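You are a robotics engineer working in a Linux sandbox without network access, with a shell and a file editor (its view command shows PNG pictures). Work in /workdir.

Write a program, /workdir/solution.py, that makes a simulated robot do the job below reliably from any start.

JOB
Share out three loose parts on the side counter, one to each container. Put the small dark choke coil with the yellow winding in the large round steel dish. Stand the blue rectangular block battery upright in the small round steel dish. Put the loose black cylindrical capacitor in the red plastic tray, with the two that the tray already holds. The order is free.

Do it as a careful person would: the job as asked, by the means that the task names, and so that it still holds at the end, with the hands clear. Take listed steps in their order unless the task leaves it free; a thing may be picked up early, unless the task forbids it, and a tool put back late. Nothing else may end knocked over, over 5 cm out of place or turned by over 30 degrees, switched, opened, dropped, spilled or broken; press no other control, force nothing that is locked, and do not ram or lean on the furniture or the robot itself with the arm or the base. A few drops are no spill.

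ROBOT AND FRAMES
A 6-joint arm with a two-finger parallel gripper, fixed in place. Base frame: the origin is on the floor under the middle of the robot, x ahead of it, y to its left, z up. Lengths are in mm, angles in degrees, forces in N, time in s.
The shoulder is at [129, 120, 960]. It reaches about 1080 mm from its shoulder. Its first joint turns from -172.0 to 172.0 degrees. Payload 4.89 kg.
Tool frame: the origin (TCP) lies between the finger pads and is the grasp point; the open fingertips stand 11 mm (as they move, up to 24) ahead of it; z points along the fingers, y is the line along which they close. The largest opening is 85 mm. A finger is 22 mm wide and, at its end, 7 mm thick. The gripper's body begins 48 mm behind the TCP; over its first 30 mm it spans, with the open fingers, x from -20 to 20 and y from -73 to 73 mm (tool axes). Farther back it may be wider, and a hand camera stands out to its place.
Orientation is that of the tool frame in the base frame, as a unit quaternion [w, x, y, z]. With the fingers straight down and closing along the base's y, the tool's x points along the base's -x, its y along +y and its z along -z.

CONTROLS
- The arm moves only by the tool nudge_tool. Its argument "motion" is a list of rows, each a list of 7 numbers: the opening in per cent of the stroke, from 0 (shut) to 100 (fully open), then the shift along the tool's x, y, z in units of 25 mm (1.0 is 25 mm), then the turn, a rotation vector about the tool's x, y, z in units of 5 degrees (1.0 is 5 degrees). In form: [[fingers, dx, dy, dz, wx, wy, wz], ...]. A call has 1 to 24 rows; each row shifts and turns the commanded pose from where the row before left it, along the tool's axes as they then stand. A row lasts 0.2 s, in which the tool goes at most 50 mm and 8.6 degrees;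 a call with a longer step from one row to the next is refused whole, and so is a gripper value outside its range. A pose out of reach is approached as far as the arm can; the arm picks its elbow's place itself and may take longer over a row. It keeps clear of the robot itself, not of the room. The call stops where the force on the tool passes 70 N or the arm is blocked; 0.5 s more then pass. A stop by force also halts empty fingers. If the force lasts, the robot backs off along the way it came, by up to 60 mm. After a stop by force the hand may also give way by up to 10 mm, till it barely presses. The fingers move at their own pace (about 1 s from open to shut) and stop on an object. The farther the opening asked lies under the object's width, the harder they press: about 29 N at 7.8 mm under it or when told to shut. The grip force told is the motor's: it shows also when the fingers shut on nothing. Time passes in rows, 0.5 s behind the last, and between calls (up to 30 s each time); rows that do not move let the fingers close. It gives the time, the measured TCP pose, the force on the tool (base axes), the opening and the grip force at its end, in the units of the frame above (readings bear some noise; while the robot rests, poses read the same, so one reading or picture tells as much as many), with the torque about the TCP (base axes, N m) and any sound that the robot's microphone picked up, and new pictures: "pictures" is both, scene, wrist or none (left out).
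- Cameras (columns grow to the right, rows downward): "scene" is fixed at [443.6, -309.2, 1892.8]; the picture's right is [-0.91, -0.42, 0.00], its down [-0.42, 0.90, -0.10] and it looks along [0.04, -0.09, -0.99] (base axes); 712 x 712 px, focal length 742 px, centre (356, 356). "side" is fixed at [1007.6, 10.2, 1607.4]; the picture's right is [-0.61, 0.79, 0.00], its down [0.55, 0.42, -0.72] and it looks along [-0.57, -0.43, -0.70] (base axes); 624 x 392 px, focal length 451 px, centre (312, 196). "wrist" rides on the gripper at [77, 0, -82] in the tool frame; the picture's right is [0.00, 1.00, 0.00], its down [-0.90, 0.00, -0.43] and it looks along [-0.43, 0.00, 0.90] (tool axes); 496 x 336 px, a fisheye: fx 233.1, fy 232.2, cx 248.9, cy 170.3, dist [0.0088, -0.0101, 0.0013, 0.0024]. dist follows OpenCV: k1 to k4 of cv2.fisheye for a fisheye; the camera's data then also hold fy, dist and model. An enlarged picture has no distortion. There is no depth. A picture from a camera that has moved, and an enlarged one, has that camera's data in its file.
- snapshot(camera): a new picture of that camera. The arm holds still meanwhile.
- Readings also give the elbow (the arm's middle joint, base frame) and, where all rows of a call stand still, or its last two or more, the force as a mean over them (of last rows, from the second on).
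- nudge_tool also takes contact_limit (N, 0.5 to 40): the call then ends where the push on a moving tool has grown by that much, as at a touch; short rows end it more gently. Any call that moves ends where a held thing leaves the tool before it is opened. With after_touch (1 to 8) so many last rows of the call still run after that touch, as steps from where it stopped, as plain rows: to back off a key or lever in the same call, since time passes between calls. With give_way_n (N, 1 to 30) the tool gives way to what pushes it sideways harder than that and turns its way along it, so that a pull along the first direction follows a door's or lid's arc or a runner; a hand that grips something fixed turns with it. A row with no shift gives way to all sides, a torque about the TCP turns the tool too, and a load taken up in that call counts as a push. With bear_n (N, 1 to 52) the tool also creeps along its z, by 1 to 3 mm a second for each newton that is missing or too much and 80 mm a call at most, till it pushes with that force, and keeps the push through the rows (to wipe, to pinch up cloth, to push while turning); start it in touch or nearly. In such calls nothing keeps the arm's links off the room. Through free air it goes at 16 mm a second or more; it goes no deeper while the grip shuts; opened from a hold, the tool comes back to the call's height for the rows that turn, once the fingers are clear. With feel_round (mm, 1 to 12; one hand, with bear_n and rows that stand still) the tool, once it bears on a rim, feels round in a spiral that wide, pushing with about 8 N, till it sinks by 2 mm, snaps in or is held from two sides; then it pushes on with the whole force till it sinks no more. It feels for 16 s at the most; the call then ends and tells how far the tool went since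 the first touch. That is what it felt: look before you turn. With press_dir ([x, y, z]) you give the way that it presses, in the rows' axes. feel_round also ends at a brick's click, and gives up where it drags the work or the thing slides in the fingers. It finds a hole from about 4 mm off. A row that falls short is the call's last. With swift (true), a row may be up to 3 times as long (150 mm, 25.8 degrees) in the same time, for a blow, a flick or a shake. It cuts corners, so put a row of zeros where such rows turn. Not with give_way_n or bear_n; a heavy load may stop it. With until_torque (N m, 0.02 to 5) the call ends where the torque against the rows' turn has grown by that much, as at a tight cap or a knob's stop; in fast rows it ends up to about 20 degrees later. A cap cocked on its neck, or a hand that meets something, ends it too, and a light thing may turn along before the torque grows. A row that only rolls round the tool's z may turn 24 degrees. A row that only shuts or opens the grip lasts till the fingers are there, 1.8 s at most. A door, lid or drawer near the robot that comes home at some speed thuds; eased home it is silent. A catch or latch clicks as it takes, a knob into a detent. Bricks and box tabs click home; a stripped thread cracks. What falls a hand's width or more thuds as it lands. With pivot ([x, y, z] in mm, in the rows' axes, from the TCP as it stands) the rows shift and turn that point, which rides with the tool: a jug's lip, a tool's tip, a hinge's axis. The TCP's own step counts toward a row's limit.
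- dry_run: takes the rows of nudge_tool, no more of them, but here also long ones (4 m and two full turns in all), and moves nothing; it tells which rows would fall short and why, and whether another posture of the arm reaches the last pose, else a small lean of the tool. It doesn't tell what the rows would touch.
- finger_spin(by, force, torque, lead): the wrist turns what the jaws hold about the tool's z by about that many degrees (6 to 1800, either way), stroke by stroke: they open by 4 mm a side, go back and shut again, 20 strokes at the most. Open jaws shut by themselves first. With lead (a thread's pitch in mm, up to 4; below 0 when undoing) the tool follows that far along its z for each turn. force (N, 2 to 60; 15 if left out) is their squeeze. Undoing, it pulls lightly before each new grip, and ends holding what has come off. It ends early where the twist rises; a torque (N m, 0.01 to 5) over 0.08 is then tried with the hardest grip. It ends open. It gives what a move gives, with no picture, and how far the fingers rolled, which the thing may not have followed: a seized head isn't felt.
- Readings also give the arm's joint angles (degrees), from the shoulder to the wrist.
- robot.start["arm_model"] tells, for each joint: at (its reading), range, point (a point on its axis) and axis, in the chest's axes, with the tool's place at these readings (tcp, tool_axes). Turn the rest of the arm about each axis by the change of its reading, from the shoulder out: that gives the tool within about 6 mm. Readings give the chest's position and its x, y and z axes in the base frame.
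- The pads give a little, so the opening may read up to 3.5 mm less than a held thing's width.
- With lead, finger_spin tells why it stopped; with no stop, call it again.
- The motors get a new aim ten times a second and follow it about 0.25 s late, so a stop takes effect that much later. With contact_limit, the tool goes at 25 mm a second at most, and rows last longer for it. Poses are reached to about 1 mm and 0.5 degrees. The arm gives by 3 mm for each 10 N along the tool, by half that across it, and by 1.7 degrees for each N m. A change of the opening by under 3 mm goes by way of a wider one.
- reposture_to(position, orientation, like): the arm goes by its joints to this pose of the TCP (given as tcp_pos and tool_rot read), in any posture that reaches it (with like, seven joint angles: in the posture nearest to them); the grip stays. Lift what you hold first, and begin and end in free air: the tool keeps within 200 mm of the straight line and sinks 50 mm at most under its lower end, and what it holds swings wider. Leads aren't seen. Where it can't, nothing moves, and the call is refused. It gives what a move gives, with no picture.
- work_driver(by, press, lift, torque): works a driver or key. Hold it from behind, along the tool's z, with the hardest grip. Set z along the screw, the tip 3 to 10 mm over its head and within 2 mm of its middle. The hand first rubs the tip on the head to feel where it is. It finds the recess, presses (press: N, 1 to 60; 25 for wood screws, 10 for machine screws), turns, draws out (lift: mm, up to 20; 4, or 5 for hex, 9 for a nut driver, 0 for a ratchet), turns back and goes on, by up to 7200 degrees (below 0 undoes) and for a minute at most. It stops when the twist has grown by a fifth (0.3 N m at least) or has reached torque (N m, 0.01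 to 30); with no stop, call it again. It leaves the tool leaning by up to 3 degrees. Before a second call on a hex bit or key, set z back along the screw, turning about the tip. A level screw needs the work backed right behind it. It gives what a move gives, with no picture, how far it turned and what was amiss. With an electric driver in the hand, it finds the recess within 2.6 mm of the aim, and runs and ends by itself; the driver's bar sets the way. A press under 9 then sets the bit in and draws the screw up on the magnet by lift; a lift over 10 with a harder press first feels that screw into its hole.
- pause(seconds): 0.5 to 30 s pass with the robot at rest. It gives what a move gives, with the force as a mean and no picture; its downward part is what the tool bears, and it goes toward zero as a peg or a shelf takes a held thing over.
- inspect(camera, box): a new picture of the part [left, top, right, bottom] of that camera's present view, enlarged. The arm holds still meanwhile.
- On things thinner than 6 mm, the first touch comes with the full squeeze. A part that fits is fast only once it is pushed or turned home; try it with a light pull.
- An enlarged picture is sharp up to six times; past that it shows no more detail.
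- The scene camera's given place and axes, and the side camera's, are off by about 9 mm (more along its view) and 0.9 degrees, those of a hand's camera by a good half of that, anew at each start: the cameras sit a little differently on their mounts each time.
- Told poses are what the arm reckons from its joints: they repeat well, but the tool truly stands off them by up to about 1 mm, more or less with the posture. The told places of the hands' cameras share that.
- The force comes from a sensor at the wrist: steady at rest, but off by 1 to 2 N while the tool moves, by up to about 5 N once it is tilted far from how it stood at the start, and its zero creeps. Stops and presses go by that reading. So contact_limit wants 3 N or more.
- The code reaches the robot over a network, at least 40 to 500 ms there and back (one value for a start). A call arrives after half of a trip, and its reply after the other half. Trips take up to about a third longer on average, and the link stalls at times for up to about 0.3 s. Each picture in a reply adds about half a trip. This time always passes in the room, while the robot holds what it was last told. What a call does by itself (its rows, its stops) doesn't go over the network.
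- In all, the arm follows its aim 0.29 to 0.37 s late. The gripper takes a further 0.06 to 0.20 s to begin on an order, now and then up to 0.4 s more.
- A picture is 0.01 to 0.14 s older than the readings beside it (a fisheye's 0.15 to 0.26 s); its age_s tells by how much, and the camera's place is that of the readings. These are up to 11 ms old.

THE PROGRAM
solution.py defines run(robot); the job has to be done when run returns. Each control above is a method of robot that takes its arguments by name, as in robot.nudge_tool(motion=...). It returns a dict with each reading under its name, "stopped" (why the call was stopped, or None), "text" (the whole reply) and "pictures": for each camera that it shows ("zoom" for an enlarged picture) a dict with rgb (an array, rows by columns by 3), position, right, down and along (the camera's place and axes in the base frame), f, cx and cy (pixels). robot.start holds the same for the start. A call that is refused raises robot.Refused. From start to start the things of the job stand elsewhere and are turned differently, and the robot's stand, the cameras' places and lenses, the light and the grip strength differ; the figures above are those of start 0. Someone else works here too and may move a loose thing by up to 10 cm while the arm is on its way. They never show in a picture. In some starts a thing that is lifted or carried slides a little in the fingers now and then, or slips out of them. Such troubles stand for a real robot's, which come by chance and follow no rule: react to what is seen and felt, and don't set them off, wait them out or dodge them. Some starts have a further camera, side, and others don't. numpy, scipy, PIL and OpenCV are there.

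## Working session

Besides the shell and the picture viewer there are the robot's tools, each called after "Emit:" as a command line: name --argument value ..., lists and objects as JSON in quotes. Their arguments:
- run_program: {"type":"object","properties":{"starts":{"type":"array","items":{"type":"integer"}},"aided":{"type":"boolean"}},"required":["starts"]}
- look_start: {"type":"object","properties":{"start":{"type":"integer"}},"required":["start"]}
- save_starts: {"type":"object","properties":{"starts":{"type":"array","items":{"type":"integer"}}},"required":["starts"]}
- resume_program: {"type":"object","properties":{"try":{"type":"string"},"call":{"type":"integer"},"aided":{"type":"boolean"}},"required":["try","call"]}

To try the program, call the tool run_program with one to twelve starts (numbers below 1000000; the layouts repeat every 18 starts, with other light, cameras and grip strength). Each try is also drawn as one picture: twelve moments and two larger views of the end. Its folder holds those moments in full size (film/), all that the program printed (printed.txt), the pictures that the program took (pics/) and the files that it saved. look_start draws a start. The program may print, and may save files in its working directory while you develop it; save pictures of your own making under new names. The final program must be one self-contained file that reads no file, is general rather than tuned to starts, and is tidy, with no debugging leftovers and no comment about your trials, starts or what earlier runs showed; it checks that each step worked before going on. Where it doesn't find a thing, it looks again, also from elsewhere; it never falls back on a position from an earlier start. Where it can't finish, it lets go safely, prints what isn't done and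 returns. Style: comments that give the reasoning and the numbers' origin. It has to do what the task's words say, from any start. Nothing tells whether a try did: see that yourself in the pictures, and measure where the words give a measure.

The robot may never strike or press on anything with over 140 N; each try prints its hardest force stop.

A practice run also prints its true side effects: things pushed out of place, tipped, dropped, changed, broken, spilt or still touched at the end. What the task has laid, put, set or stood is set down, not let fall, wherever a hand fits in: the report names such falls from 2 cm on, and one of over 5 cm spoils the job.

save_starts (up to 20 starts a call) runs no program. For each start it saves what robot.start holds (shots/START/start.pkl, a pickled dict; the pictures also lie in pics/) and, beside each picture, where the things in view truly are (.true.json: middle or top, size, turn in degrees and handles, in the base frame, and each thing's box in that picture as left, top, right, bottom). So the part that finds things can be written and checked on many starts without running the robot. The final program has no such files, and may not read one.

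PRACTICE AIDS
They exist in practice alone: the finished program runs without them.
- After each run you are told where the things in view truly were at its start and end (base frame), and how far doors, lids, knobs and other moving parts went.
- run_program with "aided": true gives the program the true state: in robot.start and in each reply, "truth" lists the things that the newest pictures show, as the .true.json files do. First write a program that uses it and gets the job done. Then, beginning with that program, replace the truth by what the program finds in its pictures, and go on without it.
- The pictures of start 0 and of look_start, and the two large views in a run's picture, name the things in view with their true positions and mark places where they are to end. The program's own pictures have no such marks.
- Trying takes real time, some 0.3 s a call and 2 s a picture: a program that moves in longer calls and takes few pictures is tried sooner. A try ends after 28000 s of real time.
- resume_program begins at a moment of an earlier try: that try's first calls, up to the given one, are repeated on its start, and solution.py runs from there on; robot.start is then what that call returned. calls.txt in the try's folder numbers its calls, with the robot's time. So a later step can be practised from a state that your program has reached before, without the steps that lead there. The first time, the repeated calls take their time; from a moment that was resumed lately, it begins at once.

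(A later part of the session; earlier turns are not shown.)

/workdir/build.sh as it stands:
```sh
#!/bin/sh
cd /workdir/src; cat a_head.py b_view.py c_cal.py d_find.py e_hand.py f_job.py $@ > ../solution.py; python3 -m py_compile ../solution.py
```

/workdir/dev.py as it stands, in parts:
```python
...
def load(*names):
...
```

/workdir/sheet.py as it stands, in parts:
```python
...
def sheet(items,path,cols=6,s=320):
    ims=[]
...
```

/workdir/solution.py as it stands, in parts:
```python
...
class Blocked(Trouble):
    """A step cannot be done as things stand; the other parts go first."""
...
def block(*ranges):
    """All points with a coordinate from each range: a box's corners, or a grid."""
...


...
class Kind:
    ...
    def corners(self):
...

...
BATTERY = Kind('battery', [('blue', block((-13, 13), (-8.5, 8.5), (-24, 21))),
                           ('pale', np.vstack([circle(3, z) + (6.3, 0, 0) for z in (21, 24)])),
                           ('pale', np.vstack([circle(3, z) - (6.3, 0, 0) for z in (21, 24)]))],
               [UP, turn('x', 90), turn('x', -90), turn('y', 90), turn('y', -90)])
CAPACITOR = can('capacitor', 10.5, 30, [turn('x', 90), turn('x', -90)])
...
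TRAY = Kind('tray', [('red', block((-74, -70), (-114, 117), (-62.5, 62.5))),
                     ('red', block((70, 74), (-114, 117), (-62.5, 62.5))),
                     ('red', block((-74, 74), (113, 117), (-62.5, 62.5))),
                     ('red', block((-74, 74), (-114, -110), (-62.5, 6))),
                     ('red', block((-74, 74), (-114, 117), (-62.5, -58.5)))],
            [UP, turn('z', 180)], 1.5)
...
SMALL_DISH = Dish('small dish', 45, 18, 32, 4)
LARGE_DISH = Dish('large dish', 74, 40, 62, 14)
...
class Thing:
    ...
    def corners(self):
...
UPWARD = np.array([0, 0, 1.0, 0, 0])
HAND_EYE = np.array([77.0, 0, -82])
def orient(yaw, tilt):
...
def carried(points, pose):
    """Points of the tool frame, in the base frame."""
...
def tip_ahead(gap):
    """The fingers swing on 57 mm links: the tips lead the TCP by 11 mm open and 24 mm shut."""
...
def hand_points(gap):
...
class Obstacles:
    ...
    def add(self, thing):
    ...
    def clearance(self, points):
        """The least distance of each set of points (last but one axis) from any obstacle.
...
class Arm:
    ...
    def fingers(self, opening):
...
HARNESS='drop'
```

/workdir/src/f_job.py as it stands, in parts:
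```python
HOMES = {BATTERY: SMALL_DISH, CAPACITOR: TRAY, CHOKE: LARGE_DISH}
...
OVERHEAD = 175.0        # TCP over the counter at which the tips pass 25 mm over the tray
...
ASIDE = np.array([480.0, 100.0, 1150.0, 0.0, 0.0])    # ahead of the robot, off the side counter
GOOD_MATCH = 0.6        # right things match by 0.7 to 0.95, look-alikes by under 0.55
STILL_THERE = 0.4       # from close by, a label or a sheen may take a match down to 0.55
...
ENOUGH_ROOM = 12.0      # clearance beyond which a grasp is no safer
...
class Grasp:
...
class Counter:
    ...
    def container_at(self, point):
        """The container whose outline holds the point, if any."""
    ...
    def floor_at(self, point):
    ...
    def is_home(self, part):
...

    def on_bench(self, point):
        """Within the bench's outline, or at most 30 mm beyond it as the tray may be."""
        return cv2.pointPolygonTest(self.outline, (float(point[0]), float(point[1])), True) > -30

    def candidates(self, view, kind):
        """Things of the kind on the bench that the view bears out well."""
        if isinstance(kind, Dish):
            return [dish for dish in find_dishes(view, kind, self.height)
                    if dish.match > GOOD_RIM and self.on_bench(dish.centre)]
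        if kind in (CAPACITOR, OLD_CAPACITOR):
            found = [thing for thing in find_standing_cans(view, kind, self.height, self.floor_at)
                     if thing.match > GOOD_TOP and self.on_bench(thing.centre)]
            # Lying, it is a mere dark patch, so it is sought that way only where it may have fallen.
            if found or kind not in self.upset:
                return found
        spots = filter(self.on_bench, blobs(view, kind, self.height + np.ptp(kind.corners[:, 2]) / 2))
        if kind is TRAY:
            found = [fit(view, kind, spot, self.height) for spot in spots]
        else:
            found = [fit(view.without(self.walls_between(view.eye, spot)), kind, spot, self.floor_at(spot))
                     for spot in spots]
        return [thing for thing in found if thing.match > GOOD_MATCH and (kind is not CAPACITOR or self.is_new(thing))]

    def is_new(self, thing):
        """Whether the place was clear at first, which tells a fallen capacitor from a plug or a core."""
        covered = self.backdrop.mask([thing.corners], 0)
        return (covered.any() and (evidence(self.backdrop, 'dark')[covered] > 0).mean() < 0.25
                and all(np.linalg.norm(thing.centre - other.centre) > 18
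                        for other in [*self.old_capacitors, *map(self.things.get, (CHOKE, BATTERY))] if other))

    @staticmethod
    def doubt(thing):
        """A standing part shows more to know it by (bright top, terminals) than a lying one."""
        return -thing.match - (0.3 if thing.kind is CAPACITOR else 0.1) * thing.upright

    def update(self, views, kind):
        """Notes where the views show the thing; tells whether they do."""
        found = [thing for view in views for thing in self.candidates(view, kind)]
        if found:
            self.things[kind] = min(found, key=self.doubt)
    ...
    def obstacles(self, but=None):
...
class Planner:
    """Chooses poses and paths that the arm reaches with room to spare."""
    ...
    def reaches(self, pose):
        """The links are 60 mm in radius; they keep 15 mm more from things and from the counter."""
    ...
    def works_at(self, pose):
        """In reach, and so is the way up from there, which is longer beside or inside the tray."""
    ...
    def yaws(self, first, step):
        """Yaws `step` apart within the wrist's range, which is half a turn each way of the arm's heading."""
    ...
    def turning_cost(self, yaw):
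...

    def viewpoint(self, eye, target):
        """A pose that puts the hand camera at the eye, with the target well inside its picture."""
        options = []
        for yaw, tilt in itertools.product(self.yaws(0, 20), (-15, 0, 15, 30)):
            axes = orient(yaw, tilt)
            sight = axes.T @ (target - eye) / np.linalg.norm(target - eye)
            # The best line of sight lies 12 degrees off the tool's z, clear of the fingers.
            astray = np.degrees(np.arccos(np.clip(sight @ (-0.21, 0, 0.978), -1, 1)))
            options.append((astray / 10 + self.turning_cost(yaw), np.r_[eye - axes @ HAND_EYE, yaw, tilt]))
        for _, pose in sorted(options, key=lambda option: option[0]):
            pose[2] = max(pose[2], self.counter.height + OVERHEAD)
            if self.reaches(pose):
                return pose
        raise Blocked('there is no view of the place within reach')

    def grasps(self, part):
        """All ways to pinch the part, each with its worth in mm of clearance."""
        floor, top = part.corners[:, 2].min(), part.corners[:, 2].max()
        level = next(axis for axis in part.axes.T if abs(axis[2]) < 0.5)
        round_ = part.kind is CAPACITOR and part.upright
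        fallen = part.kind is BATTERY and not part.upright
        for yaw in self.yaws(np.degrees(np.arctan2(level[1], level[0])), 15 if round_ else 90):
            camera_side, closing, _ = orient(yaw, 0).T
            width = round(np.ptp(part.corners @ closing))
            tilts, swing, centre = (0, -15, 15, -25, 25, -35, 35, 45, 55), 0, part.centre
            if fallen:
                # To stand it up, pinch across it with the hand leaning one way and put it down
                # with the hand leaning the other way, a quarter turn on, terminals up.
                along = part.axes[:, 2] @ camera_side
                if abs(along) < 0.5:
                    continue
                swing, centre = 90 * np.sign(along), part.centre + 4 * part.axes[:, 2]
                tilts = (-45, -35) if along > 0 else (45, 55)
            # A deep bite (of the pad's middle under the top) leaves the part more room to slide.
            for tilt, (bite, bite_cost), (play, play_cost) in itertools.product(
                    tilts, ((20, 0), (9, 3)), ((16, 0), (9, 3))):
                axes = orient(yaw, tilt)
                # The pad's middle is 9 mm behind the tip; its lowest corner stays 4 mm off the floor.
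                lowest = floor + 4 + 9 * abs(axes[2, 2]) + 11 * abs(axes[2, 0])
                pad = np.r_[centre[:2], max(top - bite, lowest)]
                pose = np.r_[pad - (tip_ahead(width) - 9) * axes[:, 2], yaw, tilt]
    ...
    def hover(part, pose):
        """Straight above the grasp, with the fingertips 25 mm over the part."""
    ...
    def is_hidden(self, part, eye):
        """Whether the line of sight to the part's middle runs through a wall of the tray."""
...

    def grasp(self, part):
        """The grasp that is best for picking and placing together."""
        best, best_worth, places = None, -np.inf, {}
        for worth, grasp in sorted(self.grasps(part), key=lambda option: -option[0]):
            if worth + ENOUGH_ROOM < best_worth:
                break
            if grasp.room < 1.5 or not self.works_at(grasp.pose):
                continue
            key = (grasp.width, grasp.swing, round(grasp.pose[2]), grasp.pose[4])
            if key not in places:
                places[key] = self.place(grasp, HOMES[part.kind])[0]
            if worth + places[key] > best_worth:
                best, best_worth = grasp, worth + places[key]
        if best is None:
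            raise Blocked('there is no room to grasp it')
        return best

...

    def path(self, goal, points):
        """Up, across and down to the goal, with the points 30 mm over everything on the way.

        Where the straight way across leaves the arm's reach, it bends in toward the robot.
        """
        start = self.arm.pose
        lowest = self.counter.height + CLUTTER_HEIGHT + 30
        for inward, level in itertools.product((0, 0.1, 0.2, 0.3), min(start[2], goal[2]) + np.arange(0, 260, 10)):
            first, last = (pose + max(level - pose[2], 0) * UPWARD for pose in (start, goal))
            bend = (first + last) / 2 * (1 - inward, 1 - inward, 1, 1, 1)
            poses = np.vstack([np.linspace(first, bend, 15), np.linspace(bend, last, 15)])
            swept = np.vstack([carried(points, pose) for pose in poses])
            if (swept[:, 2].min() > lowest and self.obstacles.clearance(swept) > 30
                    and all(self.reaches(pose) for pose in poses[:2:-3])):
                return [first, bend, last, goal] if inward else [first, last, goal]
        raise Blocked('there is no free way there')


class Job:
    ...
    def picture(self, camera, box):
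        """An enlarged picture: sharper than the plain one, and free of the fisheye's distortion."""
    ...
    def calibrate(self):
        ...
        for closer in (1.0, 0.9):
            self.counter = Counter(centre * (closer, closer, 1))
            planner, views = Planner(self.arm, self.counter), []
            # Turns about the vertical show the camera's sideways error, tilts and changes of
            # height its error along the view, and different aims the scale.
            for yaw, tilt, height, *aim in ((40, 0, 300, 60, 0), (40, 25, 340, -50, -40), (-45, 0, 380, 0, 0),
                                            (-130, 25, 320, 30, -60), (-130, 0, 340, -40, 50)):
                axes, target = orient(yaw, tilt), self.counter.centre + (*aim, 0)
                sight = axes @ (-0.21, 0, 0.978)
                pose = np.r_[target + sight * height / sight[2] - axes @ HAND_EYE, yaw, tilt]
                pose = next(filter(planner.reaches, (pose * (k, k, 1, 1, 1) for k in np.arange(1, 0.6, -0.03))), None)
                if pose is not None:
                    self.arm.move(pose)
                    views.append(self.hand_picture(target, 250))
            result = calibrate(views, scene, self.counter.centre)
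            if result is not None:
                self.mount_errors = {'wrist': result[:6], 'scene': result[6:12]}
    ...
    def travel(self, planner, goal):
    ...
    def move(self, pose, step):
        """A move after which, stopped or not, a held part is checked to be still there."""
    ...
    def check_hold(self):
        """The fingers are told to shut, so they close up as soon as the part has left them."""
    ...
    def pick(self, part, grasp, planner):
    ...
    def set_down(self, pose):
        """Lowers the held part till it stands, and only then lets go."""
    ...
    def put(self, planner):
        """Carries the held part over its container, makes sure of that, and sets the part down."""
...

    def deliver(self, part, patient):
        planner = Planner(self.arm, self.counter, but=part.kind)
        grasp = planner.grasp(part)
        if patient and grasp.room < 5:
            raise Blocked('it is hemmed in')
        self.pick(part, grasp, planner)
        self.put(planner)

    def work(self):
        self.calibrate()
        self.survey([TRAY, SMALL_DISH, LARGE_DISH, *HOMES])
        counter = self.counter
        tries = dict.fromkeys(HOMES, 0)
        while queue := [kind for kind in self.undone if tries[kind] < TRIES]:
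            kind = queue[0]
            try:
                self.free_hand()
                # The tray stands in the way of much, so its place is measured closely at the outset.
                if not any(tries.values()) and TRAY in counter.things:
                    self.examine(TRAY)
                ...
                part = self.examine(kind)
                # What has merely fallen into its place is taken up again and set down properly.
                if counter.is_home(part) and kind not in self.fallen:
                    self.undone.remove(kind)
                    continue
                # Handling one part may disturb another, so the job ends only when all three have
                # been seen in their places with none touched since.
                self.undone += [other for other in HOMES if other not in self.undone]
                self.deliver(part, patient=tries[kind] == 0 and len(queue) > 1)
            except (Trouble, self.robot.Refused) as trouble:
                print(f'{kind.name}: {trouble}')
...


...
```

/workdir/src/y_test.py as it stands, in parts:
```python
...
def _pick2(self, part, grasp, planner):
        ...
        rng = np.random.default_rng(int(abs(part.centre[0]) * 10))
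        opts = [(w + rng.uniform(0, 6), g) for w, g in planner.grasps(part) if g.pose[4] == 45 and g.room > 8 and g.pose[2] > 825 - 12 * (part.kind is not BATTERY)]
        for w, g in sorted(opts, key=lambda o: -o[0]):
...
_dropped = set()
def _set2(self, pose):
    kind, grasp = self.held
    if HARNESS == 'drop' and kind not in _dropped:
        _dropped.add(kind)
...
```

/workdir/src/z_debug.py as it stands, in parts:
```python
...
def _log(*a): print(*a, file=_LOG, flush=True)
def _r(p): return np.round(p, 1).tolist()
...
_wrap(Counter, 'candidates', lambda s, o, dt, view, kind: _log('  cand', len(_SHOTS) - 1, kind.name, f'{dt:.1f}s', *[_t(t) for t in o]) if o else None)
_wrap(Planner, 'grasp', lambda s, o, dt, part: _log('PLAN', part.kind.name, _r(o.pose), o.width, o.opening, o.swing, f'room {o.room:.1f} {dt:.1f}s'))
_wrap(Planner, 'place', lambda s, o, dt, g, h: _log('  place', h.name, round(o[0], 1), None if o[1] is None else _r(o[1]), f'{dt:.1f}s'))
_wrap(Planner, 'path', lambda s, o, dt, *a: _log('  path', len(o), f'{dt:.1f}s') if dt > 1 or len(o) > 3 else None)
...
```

```bash
cd /workdir && grep "EXAMINE\|PLAN\|SET\|PICKED\|  !" runs/010_start10/log.txt | cut -c1-130; echo; grep "EXAMINE bat\|PLAN bat" runs/010_start15/log.txt | cut -c1-130|head -5; echo; awk '/PLAN capacitor/{n++} n==2' runs/008_start14/log.txt | cut -c1-190 | head -18; grep -n "left the tool\|thud" runs/008_start14/calls.txt | cut -c1-300 | head
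```

```text
EXAMINE tray@[303.5, -364.6, 851.7] yaw 19 z[0.0, 0.0, 1.0] m0.96  0
EXAMINE battery@[697.9, -405.4, 813.2] yaw 45 z[0.0, 0.0, 1.0] m0.85  1725
PLAN battery [697.9, -405.4, 832.4, 45.3, 0.0] 17 33 0 room 19.0 0.5s
PICKED 17.5
  ! set_down it slipped out of the fingers
EXAMINE battery@[499.8, -509.7, 817.2] yaw 45 z[0.0, 0.0, 1.0] m0.89 home 0
PLAN battery [499.8, -509.7, 836.4, 45.4, 0.0] 17 33 0 room 11.4 0.3s
PICKED 17.5
SET
EXAMINE battery@[502.6, -509.0, 817.2] yaw 45 z[0.0, 0.0, 1.0] m0.89 home 0
EXAMINE capacitor@[613.3, -232.8, 804.2] yaw 0 z[0.0, 0.0, 1.0] m0.91  2012
PLAN capacitor [613.3, -232.8, 817.3, 45.0, 0.0] 21 37 0 room 55.1 4.7s
PICKED 21.3
  ! set_down it slipped out of the fingers
EXAMINE capacitor@[290.8, -395.8, 808.2] yaw 0 z[0.0, 0.0, 1.0] m0.89 home 144
PLAN capacitor [293.6, -393.0, 828.8, 45.0, 15.0] 21 37 0 room 9.9 1.3s
PICKED 20.9
SET
EXAMINE capacitor@[288.9, -395.6, 808.2] yaw 0 z[0.0, 0.0, 1.0] m0.89 home 138
EXAMINE choke@[713.6, -497.1, 805.2] yaw 83 z[0.0, 0.0, 1.0] m0.94  635
PLAN choke [713.6, -497.1, 816.5, 83.2, 0.0] 33 49 0 room 29.4 0.3s
PICKED 33.4
  ! set_down it slipped out of the fingers
EXAMINE choke@[633.5, -614.8, 819.2] yaw 90 z[0.0, 0.0, 1.0] m0.91 home 560
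PLAN choke [633.5, -614.8, 830.5, 89.8, 0.0] 33 49 0 room 22.4 0.3s
PICKED 33.4
SET
EXAMINE choke@[633.9, -615.6, 819.2] yaw 89 z[0.0, 0.0, 1.0] m0.91 home 545
EXAMINE battery@[502.1, -508.6, 817.2] yaw 45 z[0.0, 0.0, 1.0] m0.91 home 135
EXAMINE capacitor@[289.0, -395.0, 808.2] yaw 0 z[0.0, 0.0, 1.0] m0.88 home 57

EXAMINE battery@[636.0, -184.9, 813.5] yaw 47 z[0.0, 0.0, 1.0] m0.84  1008
PLAN battery [636.0, -184.9, 832.8, 46.8, 0.0] 17 33 0 room 48.9 0.3s
EXAMINE battery@[580.7, -465.1, 806.5] yaw -165 z[-1.0, -0.3, 0.0] m0.87  0
EXAMINE battery@[580.6, -465.4, 806.5] yaw -167 z[-1.0, -0.2, 0.0] m0.85  127
EXAMINE battery@[580.1, -465.3, 806.5] yaw -166 z[-1.0, -0.2, 0.0] m0.85  94

PLAN capacitor [563.2, -429.1, 817.6, 75.0, 0.0] 21 37 0 room 42.0 5.8s
    go [563.2, -429.1, 894.4, 75.0, 0.0] err [0.3, 0.1, 0.5, -0.1, 0.1]  gap 36.8 F [0.3, 1.1, 0.4] t 260.5  
    go [563.2, -429.1, 869.4, 75.0, 0.0] err [-0.3, 0.3, -0.3, -0.1, 0.1]  gap 36.8 F [0.0, 1.0, -0.3] t 262.4  
    go [563.1, -428.9, 817.6, 75.0, 0.0] err [-0.3, 0.0, 0.6, -0.1, -0.3]  gap 36.8 F [0.9, 0.5, -0.4] t 266.2  
    go [562.8, -428.9, 848.2, 75.5, -0.3] err [0.0, 0.3, -0.8, -0.0, -0.1]  gap 21.6 F [0.3, 1.1, -0.4] t 270.5  
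PICKED 21.6
  place tray 6.0 [347.0, -402.3, 821.6, -85.1, 0.0] 0.3s
    go [562.8, -428.6, 977.4, 75.5, -0.4] err [-0.3, 0.3, -0.3, -0.0, 0.1]  gap 21.6 F [0.3, 0.1, -0.1] t 273.7  
    go [347.0, -402.3, 977.4, -85.1, 0.0] err [0.6, -0.0, 0.4, 0.1, -0.0]  gap 21.1 F [0.8, 1.1, -0.4] t 281.2  
    go [347.0, -402.3, 974.6, -85.1, 0.0] err [-0.8, 0.2, -0.4, 0.1, -0.0]  gap 21.1 F [0.0, 0.3, -0.3] t 282.9  
    go [346.3, -479.6, 1030.3, -80.0, 15.0] err [0.4, -0.0, -0.4, -0.4, 0.0]  gap 21.1 F [-0.1, 0.8, -0.9] t 286.3  
  cand 35 tray 0.2s tray@[336.6, -427.3, 851.9] yaw 95 z[0.0, 0.0, 1.0] m0.97
    go [345.8, -479.7, 1010.3, -80.0, 15.0] err [0.3, -0.7, 0.4, 0.2, -0.1]  gap 21.1 F [-0.3, 0.7, 0.6] t 289.0  
  cand 36 old capacitor 0.2s old capacitor@[295.1, -413.5, 802.4] yaw 0 z[0.0, 0.0, 1.0] m0.93 old capacitor@[308.5, -450.5, 802.4] yaw 0 z[0.0, 0.0, 1.0] m0.93
  place tray 7.6 [346.5, -402.4, 821.6, -85.1, 0.0] 0.4s
    go [346.5, -402.4, 974.6, -85.1, 0.0] err [-0.2, 0.9, -0.5, 0.0, -0.2]  gap 21.1 F [0.4, 0.9, 0.2] t 292.5  
    go [346.5, -402.4, 974.6, -85.1, 0.0] err [-0.4, -0.5, 0.6, 0.0, 0.3]  gap 21.1 F [0.2, 0.3, 0.1] t 294.2  
    go [345.8, -479.7, 1030.3, -80.0, 15.0] err [0.1, 0.3, -0.1, 0.2, 0.1]  gap 20.8 F [-0.3, 0.9, 0.0] t 297.5  
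```

```bash
cd /workdir && awk '/PLAN capacitor/{n++} n==2' runs/008_start14/log.txt | cut -c1-190 | sed -n '19,32p'; python3 - <<'E'
import pickle
from sheet import sheet
L=open('runs/010_start15/log.txt').read().split('\n')
k=[i for i,l in enumerate(L) if l.startswith('EXAMINE battery')][1]
i=int([l for l in L[:k] if 'cand' in l][-1].split()[1])
S=pickle.load(open('runs/010_start15/views.pkl','rb'))
S2=pickle.load(open('runs/008_start14/views.pkl','rb'))
sheet([(str(j),S[j]['rgb']) for j in (i,i+1,i+2)]+[(str(j),S2[j]['rgb']) for j in (34,37,39)],'tmp/a.png',3,450)
E
```

```text
  cand 38 tray 0.2s tray@[337.3, -427.2, 851.9] yaw 95 z[0.0, 0.0, 1.0] m0.97
    go [346.5, -479.6, 1010.3, -80.0, 15.0] err [-0.2, -0.1, 0.1, -0.3, -0.0]  gap 20.8 F [-0.3, 0.6, 0.3] t 300.2  
  cand 39 old capacitor 0.2s old capacitor@[294.6, -413.3, 802.4] yaw 0 z[0.0, 0.0, 1.0] m0.93 old capacitor@[308.0, -450.3, 802.4] yaw 0 z[0.0, 0.0, 1.0] m0.94
  place tray 7.6 [347.2, -402.3, 821.6, -85.2, 0.0] 0.5s
    go [347.2, -402.3, 974.6, -85.2, 0.0] err [-0.1, 0.2, -0.1, 0.3, 0.0]  gap 20.3 F [-0.5, 0.8, 0.2] t 303.8  ['heard: thud']
    go [346.5, -479.6, 1030.3, -80.0, 15.0] err [0.5, 77.3, -56.0, -4.9, -14.9] STOP gap 0.0 F [0.1, 0.4, 0.2] t 305.8 stopped in row 1: the held thing left the tool; the commanded pose is  
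    go [508.8, -628.5, 970.3, -80.0, 15.0] err [0.1, 0.3, 0.6, 0.2, -0.0]  gap 0.0 F [-0.4, 1.3, -0.7] t 309.0  
  cand 41 battery 0.4s battery@[499.6, -575.8, 817.4] yaw 0 z[0.0, 0.0, 1.0] m0.88
EXAMINE battery@[499.6, -575.8, 817.4] yaw 0 z[0.0, 0.0, 1.0] m0.88 home 0
    go [572.4, -481.4, 970.3, -80.0, 15.0] err [0.4, -0.0, -0.3, -0.4, 0.1]  gap 0.0 F [0.5, 0.6, -0.7] t 312.5  
    go [480.0, 100.0, 1150.0, 0.0, 0.0] err [-2.9, -0.1, -0.7, 0.0, -0.0]  gap 0.0 F [0.4, 0.3, -0.1] t 318.4  
    go [480.0, 100.0, 1150.0, 0.0, 0.0] err [-0.1, -0.3, 0.0, 0.0, 0.1]  gap 0.0 F [0.0, 0.7, 0.0] t 320.2  
  cand 50 capacitor 0.8s capacitor@[346.3, -403.9, 808.4] yaw 0 z[0.0, 0.0, 1.0] m0.91
  cand 50 old capacitor 0.8s old capacitor@[307.6, -450.5, 802.4] yaw 0 z[0.0, 0.0, 1.0] m0.92
```

View /workdir/tmp/a.png

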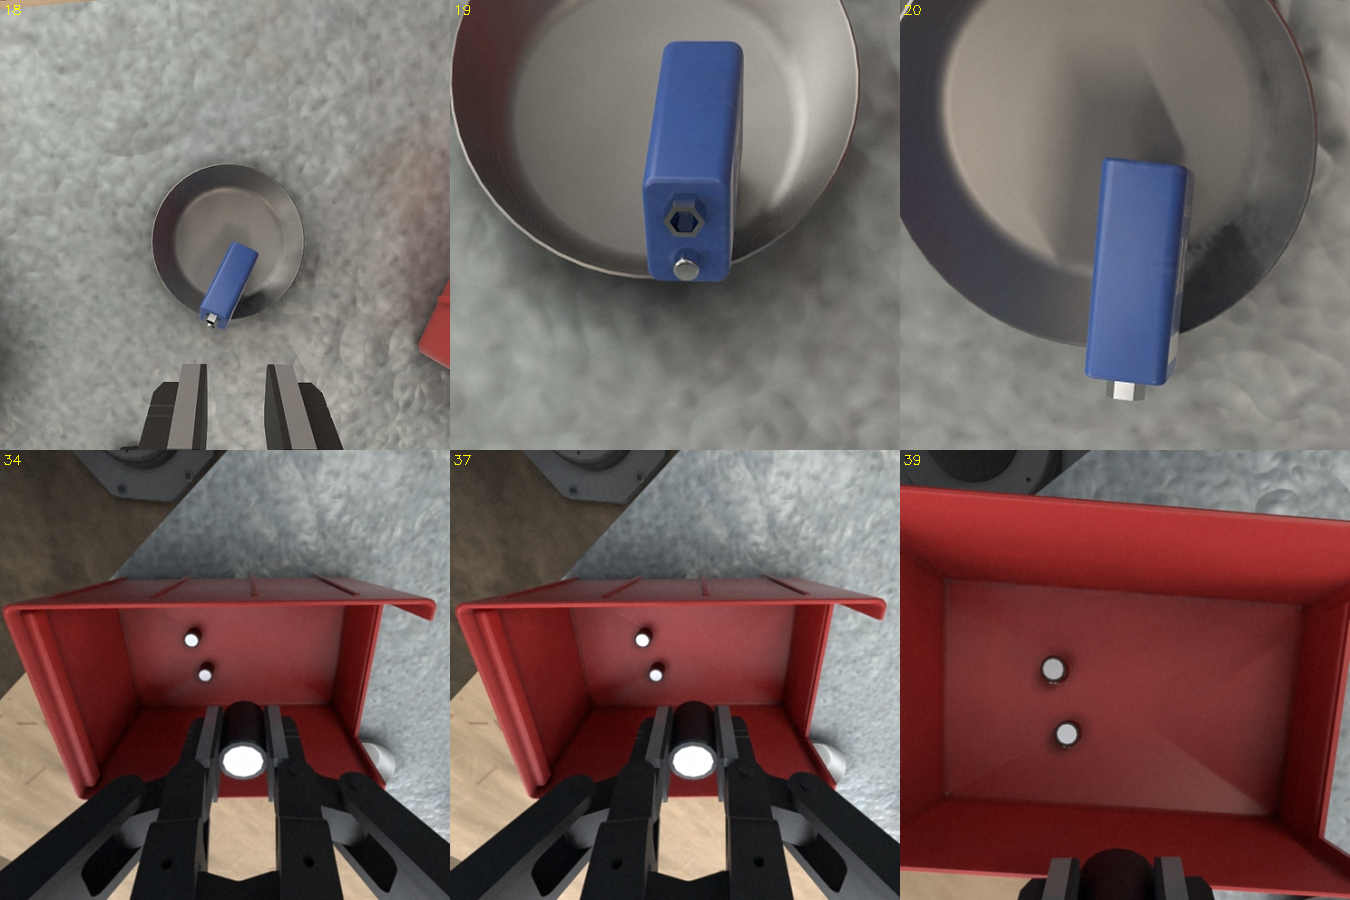

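```bash
cd /workdir && python3 - <<'E'
s=open('src/f_job.py').read()
def rep(a,b):
    global s
    assert s.count(a)>=1,a
    s=s.replace(a,b)
def between(a,b,new):
    global s
    i=s.index(a); j=s.index(b,i) if b else len(s)
    s=s[:i]+new+s[j:]
between("    def on_bench(self","    def candidates",'''    def on_bench(self, point, margin=-30):
        """Whether the point is that far inside the bench's outline; the tray may jut out a little."""
        return cv2.pointPolygonTest(self.outline, (float(point[0]), float(point[1])), True) > margin

''')
between("    def viewpoint(self","    @staticmethod\n    def hover",'''    def viewpoint(self, eye, target):
        """A pose that puts the hand camera at the eye, with the target well inside its picture.

        An eye that is out of reach is drawn in toward the robot.
        """
        options = []
        for inward, yaw, tilt in itertools.product((0, 0.06, 0.12), self.yaws(0, 20), (-15, 0, 15, 30)):
            axes, place = orient(yaw, tilt), eye * (1 - inward, 1 - inward, 1)
            sight = axes.T @ (target - place) / np.linalg.norm(target - place)
            # The best line of sight lies 12 degrees off the tool's z, clear of the fingers.
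            astray = np.degrees(np.arccos(np.clip(sight @ BEST_SIGHT, -1, 1)))
            if astray < 35:
                cost = 100 * inward + astray / 10 + self.turning_cost(yaw)
                options.append((cost, np.r_[place - axes @ HAND_EYE, yaw, tilt]))
        for _, pose in sorted(options, key=lambda option: option[0]):
            pose[2] = max(pose[2], self.counter.height + OVERHEAD)
            if self.reaches(pose):
                return pose
        raise Blocked('there is no view of the place within reach')

    def holds(self, part, home):
        """Yaw, tilt, swing and the point between the pads for each way to pinch the part."""
        level = next(axis for axis in part.axes.T if abs(axis[2]) < 0.5)
        step = 15 if part.kind is CAPACITOR and part.upright else 90
        tilts = (0, -15, 15, -25, 25, -35, 35, 45, 55)
        for yaw in self.yaws(np.degrees(np.arctan2(level[1], level[0])), step):
            along = part.axes[:, 2] @ orient(yaw, 0)[:, 0]
            if part.kind is not BATTERY or part.upright:
                yield from ((yaw, tilt, 0, part.centre) for tilt in tilts)
            elif abs(along) > 0.5 and home is None:
                # Lying in a dish, it may be clear of the rim only toward one end.
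                yield from ((yaw, tilt, 0, part.centre + offset * part.axes[:, 2])
                            for tilt in tilts for offset in (0, -8, 8, -16, 16))
            elif abs(along) > 0.5 and self.counter.container_at(part.centre) is None:
                # To stand it up, pinch across it with the hand leaning one way and put it down
                # with the hand leaning the other way, a quarter turn on, terminals up.
                yield from ((yaw, tilt, 90 * np.sign(along), part.centre + 4 * part.axes[:, 2])
                            for tilt in ((-45, -35) if along > 0 else (45, 55)))

    def grasps(self, part, home):
        """All grasps of the part, each with its worth in mm of clearance."""
        floor, top = part.corners[:, 2].min(), part.corners[:, 2].max()
        # A deep bite (of the pad's middle under the top) leaves the part more room to slide, and
        # more play between the open fingers forgives more error; less of either has its cost.
        for (yaw, tilt, swing, centre), (bite, bite_cost), (play, play_cost) in itertools.product(
                self.holds(part, home), ((20, 0), (9, 3)), ((16, 0), (9, 3))):
            axes = orient(yaw, tilt)
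            width = round(np.ptp(part.corners @ axes[:, 1]))
            # The pad's middle is 9 mm behind the tip; its lowest corner stays 4 mm off the floor.
            lowest = floor + 4 + 9 * abs(axes[2, 2]) + 11 * abs(axes[2, 0])
            pad = np.r_[centre[:2], max(top - bite, lowest)]
            pose = np.r_[pad - (tip_ahead(width) - 9) * axes[:, 2], yaw, tilt]
            room = float(self.obstacles.clearance(carried(hand_points(width + play), pose)))
            hidden = self.is_hidden(part, carried(HAND_EYE, self.hover(part, pose)))
            worth = (min(room, ENOUGH_ROOM) - bite_cost - play_cost - 4 * hidden - abs(tilt) / 15 - width / 20
                     - np.linalg.norm(centre - part.centre) / 5 - self.turning_cost(yaw))
            yield worth, Grasp(pose, width, width + play, swing, (part.corners - pose[:3]) @ axes, room)

''')
between("    def grasp(self, part):","    def path(self",'''    def grasp(self, part, home):
        """The grasp that is best for picking and placing together, or None."""
        best, best_worth, places = None, -np.inf, {}
        for worth, grasp in sorted(self.grasps(part, home), key=lambda option: -option[0]):
            if worth + ENOUGH_ROOM < best_worth:
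                break
            if grasp.room < 1.5 or not self.works_at(grasp.pose):
                continue
            key = (grasp.width, grasp.swing, round(grasp.pose[2]), grasp.pose[4])
            if key not in places:
                places[key] = self.place(grasp, home)[0]
            if worth + places[key] > best_worth:
                best, best_worth = grasp, worth + places[key]
        return best

    def spots(self, home, origin):
        """Places for a part's foot, each with its cost: in the container, the middle is best.

        With no container, they lie on open counter within the last close look round the origin.
        """
        counter = self.counter
        if home is None:
            spots = np.array([spot for spot in block(*[np.linspace(-90, 90, 7)] * 2, (counter.height,)) + (*origin[:2], 0)
                              if counter.on_bench(spot, 60) and counter.container_at(spot) is None]).reshape(-1, 3)
            return spots, np.maximum(70 - self.obstacles.clearance(spots[:, None]), 0) / 5
        container, leeway = counter.things[home], {SMALL_DISH: 8, LARGE_DISH: 30, TRAY: 48}[home]
        shifts = block(*[np.linspace(-1, 1, 9 if home is TRAY else 5)] * 2, (0,))
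        shifts = shifts[np.linalg.norm(shifts, axis=1) <= 1]
        spots = container.place(leeway * shifts)
        spots[:, 2] = counter.floor_at(container.centre)
        return spots, 3 * np.linalg.norm(shifts, axis=1)

    def place(self, grasp, home):
        """The best pose in which to set the held part down, with its worth."""
        spots, costs = self.spots(home, grasp.pose)
        points = np.vstack([hand_points(grasp.width + 12), grasp.load])
        # The yaws are counted from the tray's, so that some lie exactly along its walls.
        x, y, _ = self.counter.things[TRAY].axes[:, 0] if home is TRAY else (1, 0, 0)
        tilt, options = grasp.pose[4] + grasp.swing, []
        for yaw in self.yaws(np.degrees(np.arctan2(y, x)), 15):
            axes = orient(yaw, tilt)
            load = grasp.load @ axes.T
            foot = np.r_[(load.min(0) + load.max(0))[:2] / 2, load[:, 2].min()]
            rooms = self.obstacles.clearance((spots - foot)[:, None] + points @ axes.T)
            options += [(min(room, ENOUGH_ROOM) - cost - self.turning_cost(yaw), np.r_[spot - foot, yaw, tilt])
                        for spot, cost, room in zip(spots, costs, rooms) if room > 4]
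        for worth, pose in sorted(options, key=lambda option: -option[0]):
            if self.works_at(pose):
                return worth, pose
        return -np.inf, None

''')
rep("sight = axes @ (-0.21, 0, 0.978)","sight = axes @ BEST_SIGHT")
rep('''            # The best line of sight lies 12 degrees off the tool's z, clear of the fingers.
''','')
rep("GOOD_MATCH =","BEST_SIGHT = np.array([-0.21, 0, 0.978])    # 12 degrees off the tool's z: clear of the fingers\nGOOD_MATCH =")
between("    def deliver(self","    def work(self",'''    def deliver(self, part, patient):
        """Takes the part to its container; if `patient`, only where there is good room for it."""
        planner = Planner(self.arm, self.counter, but=part.kind)
        grasp = planner.grasp(part, HOMES[part.kind])
        if patient and (grasp is None or grasp.room < 5):
            raise Blocked('it is hemmed in')
        if grasp:
            self.pick(part, grasp, planner)
            return self.put(planner)
        # No grasp serves both ends, so it first goes to open counter, to be taken anew from there.
        grasp = planner.grasp(part, None)
        if grasp is None:
            raise Blocked('there is no room to grasp it')
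        _, pose = planner.place(grasp, None)
        self.pick(part, grasp, planner)
        self.travel(planner, pose + 50 * UPWARD)
        self.set_down(pose)

''')
rep('''                self.deliver(part, patient=tries[kind] == 0 and len(queue) > 1)
''','''                self.deliver(part, patient=counter.is_home(part) or (tries[kind] == 0 and len(queue) > 1))
''')
open('src/f_job.py','w').write(s)
s=open('src/z_debug.py').read()
s=s.replace("lambda s, o, dt, part: _log('PLAN', part.kind.name, _r(o.pose), o.width, o.opening, o.swing, f'room {o.room:.1f} {dt:.1f}s'))","lambda s, o, dt, part, h: _log('PLAN', part.kind.name, h and h.name, *([_r(o.pose), o.width, o.opening, o.swing, f'room {o.room:.1f}'] if o else ['NONE']), f'{dt:.1f}s'))")
s=s.replace("_log('  place', h.name,","_log('  place', h and h.name,")
open('src/z_debug.py','w').write(s)
s=open('src/y_test.py').read()
s=s.replace("planner.grasps(part)","planner.grasps(part, HOMES[part.kind])")
s=s.replace("    if HARNESS == 'drop' and kind not in _dropped:","""    if HARNESS == 'topple' and kind is BATTERY and kind not in _dropped:
        _dropped.add(kind)
        self.arm.move(pose + np.array([0, 0, 20, 0, 35]), 10); self.arm.fingers(grasp.width + 14); self.arm.move(self.arm.pose + 40 * UPWARD); self.arm.fingers(0)
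        self.check_hold()
    if HARNESS == 'drop' and kind not in _dropped:""")
open('src/y_test.py','w').write(s)
E
./build.sh y_test.py z_debug.py; echo "HARNESS='lay'" >> solution.py
```

```text
(no output)
```

Emit:
run_program --starts '[4,6,9,11]'

```text
start 4: the program ran to its end; ended at 276 s after 138 calls; force stops 0; side effects: none; picture: runs/011_start4/film.png
truly, at the start (base frame, mm): old choke middle [579.0, -478.0, 806.0], turned 160.0 degrees; sorting dish middle [722.0, -539.0, 811.0], turned -117.0 degrees; block battery middle [477.0, -136.0, 814.0], turned 177.0 degrees; screw dish top [549.0, -281.0, 794.0], turned -154.0 degrees; new capacitor middle [727.0, -253.0, 805.0], turned 94.0 degrees; scrap tray middle [368.0, -349.0, 852.0], turned 36.0 degrees
truly, at the end (base frame, mm): old choke middle [722.0, -542.0, 820.0], turned 165.0 degrees; sorting dish middle [722.0, -539.0, 811.0], turned -117.0 degrees; block battery middle [549.0, -282.0, 818.0], turned -165.0 degrees; screw dish top [549.0, -281.0, 794.0], turned -154.0 degrees; new capacitor middle [395.0, -345.0, 809.0], turned 25.0 degrees; scrap tray middle [368.0, -349.0, 852.0], turned 36.0 degrees
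truly, parts that move: middle counter drawer slides from 0 (shut) to 290 (open) mm: 0 at the start, 0 to 0 on the way, 0 at the end; lead drawer slides from 0 (shut) to 290 (open) mm: 250 at the start, 250 to 250 on the way, 250 at the end; glue gun trigger turns from 0 (shut) to 12 (open) degrees: -0 at the start, -0 to -0 on the way, -0 at the end
battery: TEST laid down
TEST no way to lay capacitor
TEST no way to lay choke
choke: it slipped out of the fingers
Done: each part was seen in its container.

start 6: the program ran to its end; ended at 261 s after 111 calls; force stops 0; side effects: none; picture: runs/011_start6/film.png
truly, at the start (base frame, mm): old choke middle [598.0, -380.0, 806.0], turned 54.0 degrees; sorting dish middle [596.0, -552.0, 811.0], turned 50.0 degrees; block battery middle [759.0, -271.0, 814.0], turned 92.0 degrees; screw dish top [498.0, -430.0, 794.0], turned -175.0 degrees; new capacitor middle [622.0, -245.0, 805.0], turned 172.0 degrees; scrap tray middle [455.0, -146.0, 852.0], turned -113.0 degrees; screw dish middle [498.0, -430.0, 800.0], turned -175.0 degrees; burst capacitor middle [485.0, -178.0, 803.0], turned 157.0 degrees; burst capacitor middle [491.0, -139.0, 803.0], turned 157.0 degrees; old choke middle [693.0, -325.0, 804.0], turned -135.0 degrees
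truly, at the end (base frame, mm): old choke middle [597.0, -550.0, 824.0], turned 65.0 degrees; sorting dish middle [596.0, -552.0, 811.0], turned 50.0 degrees; block battery middle [498.0, -430.0, 818.0], turned 90.0 degrees; screw dish top [498.0, -430.0, 794.0], turned -175.0 degrees; new capacitor middle [440.0, -112.0, 809.0], turned -150.0 degrees; scrap tray middle [455.0, -146.0, 852.0], turned -113.0 degrees; burst capacitor middle [491.0, -139.0, 803.0], turned 157.0 degrees; burst capacitor middle [485.0, -178.0, 803.0], turned 157.0 degrees
truly, parts that move: lead drawer slides from 0 (shut) to 290 (open) mm: 250 at the start, 250 to 250 on the way, 250 at the end
TEST no way to lay battery
TEST no way to lay capacitor
choke: TEST laid down
Done: each part was seen in its container.

start 9: the program ran to its end; ended at 321 s after 134 calls; force stops 0; side effects: none; picture: runs/011_start9/film.png
truly, at the start (base frame, mm): old choke middle [763.0, -296.0, 806.0], turned -31.0 degrees; sorting dish middle [694.0, -482.0, 811.0], turned -52.0 degrees; block battery middle [596.0, -286.0, 814.0], turned 73.0 degrees; screw dish top [503.0, -462.0, 794.0], turned 51.0 degrees; new capacitor middle [656.0, -229.0, 805.0], turned -124.0 degrees; scrap tray middle [306.0, -320.0, 852.0], turned -83.0 degrees; burst capacitor middle [348.0, -333.0, 803.0], turned -173.0 degrees; burst capacitor middle [333.0, -297.0, 803.0], turned -173.0 degrees; screw dish middle [503.0, -462.0, 800.0], turned 51.0 degrees
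truly, at the end (base frame, mm): old choke middle [695.0, -480.0, 820.0], turned -30.0 degrees; sorting dish middle [694.0, -482.0, 811.0], turned -52.0 degrees; block battery middle [503.0, -462.0, 818.0], turned 45.0 degrees; screw dish top [503.0, -462.0, 794.0], turned 51.0 degrees; new capacitor middle [295.0, -345.0, 809.0], turned -112.0 degrees; scrap tray middle [306.0, -320.0, 852.0], turned -83.0 degrees
truly, parts that move: lead drawer slides from 0 (shut) to 290 (open) mm: 250 at the start, 250 to 250 on the way, 250 at the end; glue gun trigger turns from 0 (shut) to 12 (open) degrees: -0 at the start, -0 to -0 on the way, -0 at the end
battery: TEST laid down
capacitor: it is no longer where it was
TEST no way to lay choke
Done: each part was seen in its container.

start 11: the program ran to its end; ended at 255 s after 120 calls; force stops 0; side effects: none; picture: runs/011_start11/film.png
truly, at the start (base frame, mm): old choke middle [772.0, -226.0, 806.0], turned 21.0 degrees; sorting dish middle [794.0, -460.0, 811.0], turned -118.0 degrees; block battery middle [540.0, -50.0, 814.0], turned 8.0 degrees; screw dish top [591.0, -555.0, 794.0], turned -36.0 degrees; new capacitor middle [581.0, -200.0, 805.0], turned -11.0 degrees; scrap tray middle [363.0, -240.0, 852.0], turned 180.0 degrees; burst capacitor middle [345.0, -280.0, 803.0], turned 90.0 degrees; burst capacitor middle [383.0, -271.0, 803.0], turned 90.0 degrees
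truly, at the end (base frame, mm): old choke middle [796.0, -461.0, 820.0], turned 15.0 degrees; sorting dish middle [794.0, -460.0, 811.0], turned -118.0 degrees; block battery middle [591.0, -558.0, 818.0], turned 15.0 degrees; screw dish top [591.0, -555.0, 794.0], turned -36.0 degrees; new capacitor middle [337.0, -228.0, 804.0], turned 90.0 degrees; scrap tray middle [364.0, -240.0, 852.0], turned 180.0 degrees
truly, parts that move: glue gun trigger turns from 0 (shut) to 12 (open) degrees: -0 at the start, -0 to -0 on the way, -0 at the end; lead drawer slides from 0 (shut) to 290 (open) mm: 250 at the start, 250 to 250 on the way, 250 at the end
TEST no way to lay battery
capacitor: TEST laid down
TEST no way to lay choke
capacitor: the capacitor is nowhere to be seen
Done: each part was seen in its container.
```

```bash
cd /workdir && ls && wc -l src/*.py && cat build.sh && cat src/a_head.py src/b_view.py
```

```text
__pycache__
build.sh
cal0.py
dev.py
lib0.py
pics
runs
sheet.py
shots
solution.py
src
start0
t1.py
t10.py
t11.py
t2.py
t3.py
t4.py
t5.py
t6.py
t7.py
t8.py
t9.py
tmp
   36 src/a_head.py
  101 src/aided.py
  125 src/arm0.py
   82 src/b_view.py
   62 src/c_cal.py
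  245 src/d_find.py
  197 src/e_hand.py
  648 src/f_job.py
   40 src/y_test.py
   40 src/z_debug.py
 1576 total
#!/bin/sh
cd /workdir/src; cat a_head.py b_view.py c_cal.py d_find.py e_hand.py f_job.py $@ > ../solution.py; python3 -m py_compile ../solution.py
import copy
import functools
import itertools
from dataclasses import dataclass

import cv2
import numpy as np
from scipy.optimize import least_squares, minimize
from scipy.spatial.transform import Rotation


class Trouble(Exception):
    """A step did not work out; the job takes a fresh look and tries again."""


class Blocked(Trouble):
    """A step cannot be done as things stand; the other parts go first."""


def turn(axis, degrees):
    return cv2.Rodrigues(np.eye(3)['xyz'.index(axis)] * np.radians(degrees))[0]


def disc(radius):
    return cv2.getStructuringElement(cv2.MORPH_ELLIPSE, (2 * radius + 1, 2 * radius + 1))


def block(*ranges):
    """All points with a coordinate from each range: a box's corners, or a grid."""
    return np.array(list(itertools.product(*ranges)), float)


def circle(radius, z=0.0, n=24):
    a = np.linspace(0, 2 * np.pi, n, endpoint=False)
    return np.c_[radius * np.cos(a), radius * np.sin(a), np.full(n, z)]


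class View:
    """A pinhole picture with its camera. `seen` marks pixels that the robot does not hide."""

    def __init__(self, rgb, seen, eye, axes, focal, middle, grey=(150, 155, 155)):
        self.rgb, self.seen, self.eye, self.axes = rgb, seen, eye, axes
        self.focal, self.middle = focal, np.asarray(middle, float)
        # The counter is the only large neutral surface, so it gives white balance and exposure.
        pixels = rgb[::3, ::3][seen[::3, ::3]].astype(float)
        neutral = pixels[(pixels.min(1) > 70) & (pixels.max(1) < 1.25 * pixels.min(1))]
        self.grey = np.median(neutral, 0) if len(neutral) > 0.1 * seen[::3, ::3].size else np.array(grey)

    @classmethod
    def of(cls, picture):
        rgb = np.ascontiguousarray(picture['rgb'])
        axes = np.c_[picture['right'], picture['down'], picture['along']]
        return cls(rgb, np.ones(rgb.shape[:2], bool), np.array(picture['position'], float), axes,
                   picture['f'], (picture['cx'] - 0.5, picture['cy'] - 0.5))

    def remounted(self, error):
        """This view with its mount's error (mm and degrees, camera axes) taken into account."""
        view = copy.copy(self)
        view.eye = self.eye + self.axes @ error[:3]
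        view.axes = self.axes @ cv2.Rodrigues(np.radians(error[3:]))[0]
        return view

    def project(self, points):
        local = (points - self.eye) @ self.axes
        return local[..., :2] / np.maximum(local[..., 2:], 1.0) * self.focal + self.middle

    def lift(self, pixels, z):
        """Where the rays through the pixels meet the level z."""
        flat = (np.asarray(pixels, float) - self.middle) / self.focal
        rays = np.concatenate([flat, np.ones_like(flat[..., :1])], -1) @ self.axes.T
        return self.eye + rays * (z - self.eye[2]) / rays[..., 2:]

    def field(self, z):
        """The middle of the picture on the level z, and half the side of a square that holds it."""
        size = np.array(self.seen.shape[::-1])
        centre = self.lift(size / 2, z)
        half = 0.75 * size.max() * np.linalg.norm(centre - self.eye) / self.focal
        return centre, min(half, 600.0)

    def fill(self, canvas, points, value):
        """Paints the outline of the convex body with these corners (to 1/16 pixel)."""
        outline = cv2.convexHull(np.round(16 * self.project(points)).clip(-3e5, 3e5).astype(np.int32))
        cv2.fillConvexPoly(canvas, outline, value, shift=4)

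    def mask(self, bodies, margin):
        canvas = np.zeros(self.seen.shape, np.uint8)
        for points in bodies:
            self.fill(canvas, points, 1)
        return cv2.dilate(canvas, disc(margin)) > 0

    def without(self, bodies):
        """This view with whatever the bodies hide, and a rim of 3 pixels, marked as unseen."""
        view = copy.copy(self)
        view.seen = self.seen & ~self.mask(bodies, 3)
        return view

    def plan(self, centre, half, scale):
        """The square round `centre` seen straight down from the same eye, at `scale` mm a pixel.

        Columns run along the base's x and rows against its y; things keep their parallax.
        """
        n = int(2 * half / scale) + 1
        axes = np.diag([1.0, -1.0, -1.0])
        local = axes @ (centre - self.eye)
        focal, middle = local[2] / scale, (n - 1) / 2 - local[:2] / scale
        lens = lambda f, c: np.array([[f, 0, c[0]], [0, f, c[1]], [0, 0, 1]])
        warp = lens(self.focal, self.middle) @ self.axes.T @ axes @ np.linalg.inv(lens(focal, middle))
        shrink = scale * self.focal / np.linalg.norm(local)
        source = cv2.GaussianBlur(self.rgb, (0, 0), 0.4 * shrink) if shrink > 1.5 else self.rgb
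        rgb, seen = (cv2.warpPerspective(image, warp, (n, n), flags=cv2.INTER_LINEAR | cv2.WARP_INVERSE_MAP)
                     for image in (source, self.seen.astype(np.uint8) * 255))
        ahead = warp[2, 0] * np.arange(n) + warp[2, 1] * np.arange(n)[:, None] + warp[2, 2] > 0
        return View(rgb, (seen == 255) & ahead, self.eye, axes, focal, middle, self.grey)

    def logs(self):
        """Log brightness of red, green and blue over the counter's; the 6 calms dark grain."""
        return np.log((self.rgb + 6.0) / (self.grey + 6.0)).astype(np.float32).transpose(2, 0, 1)
```

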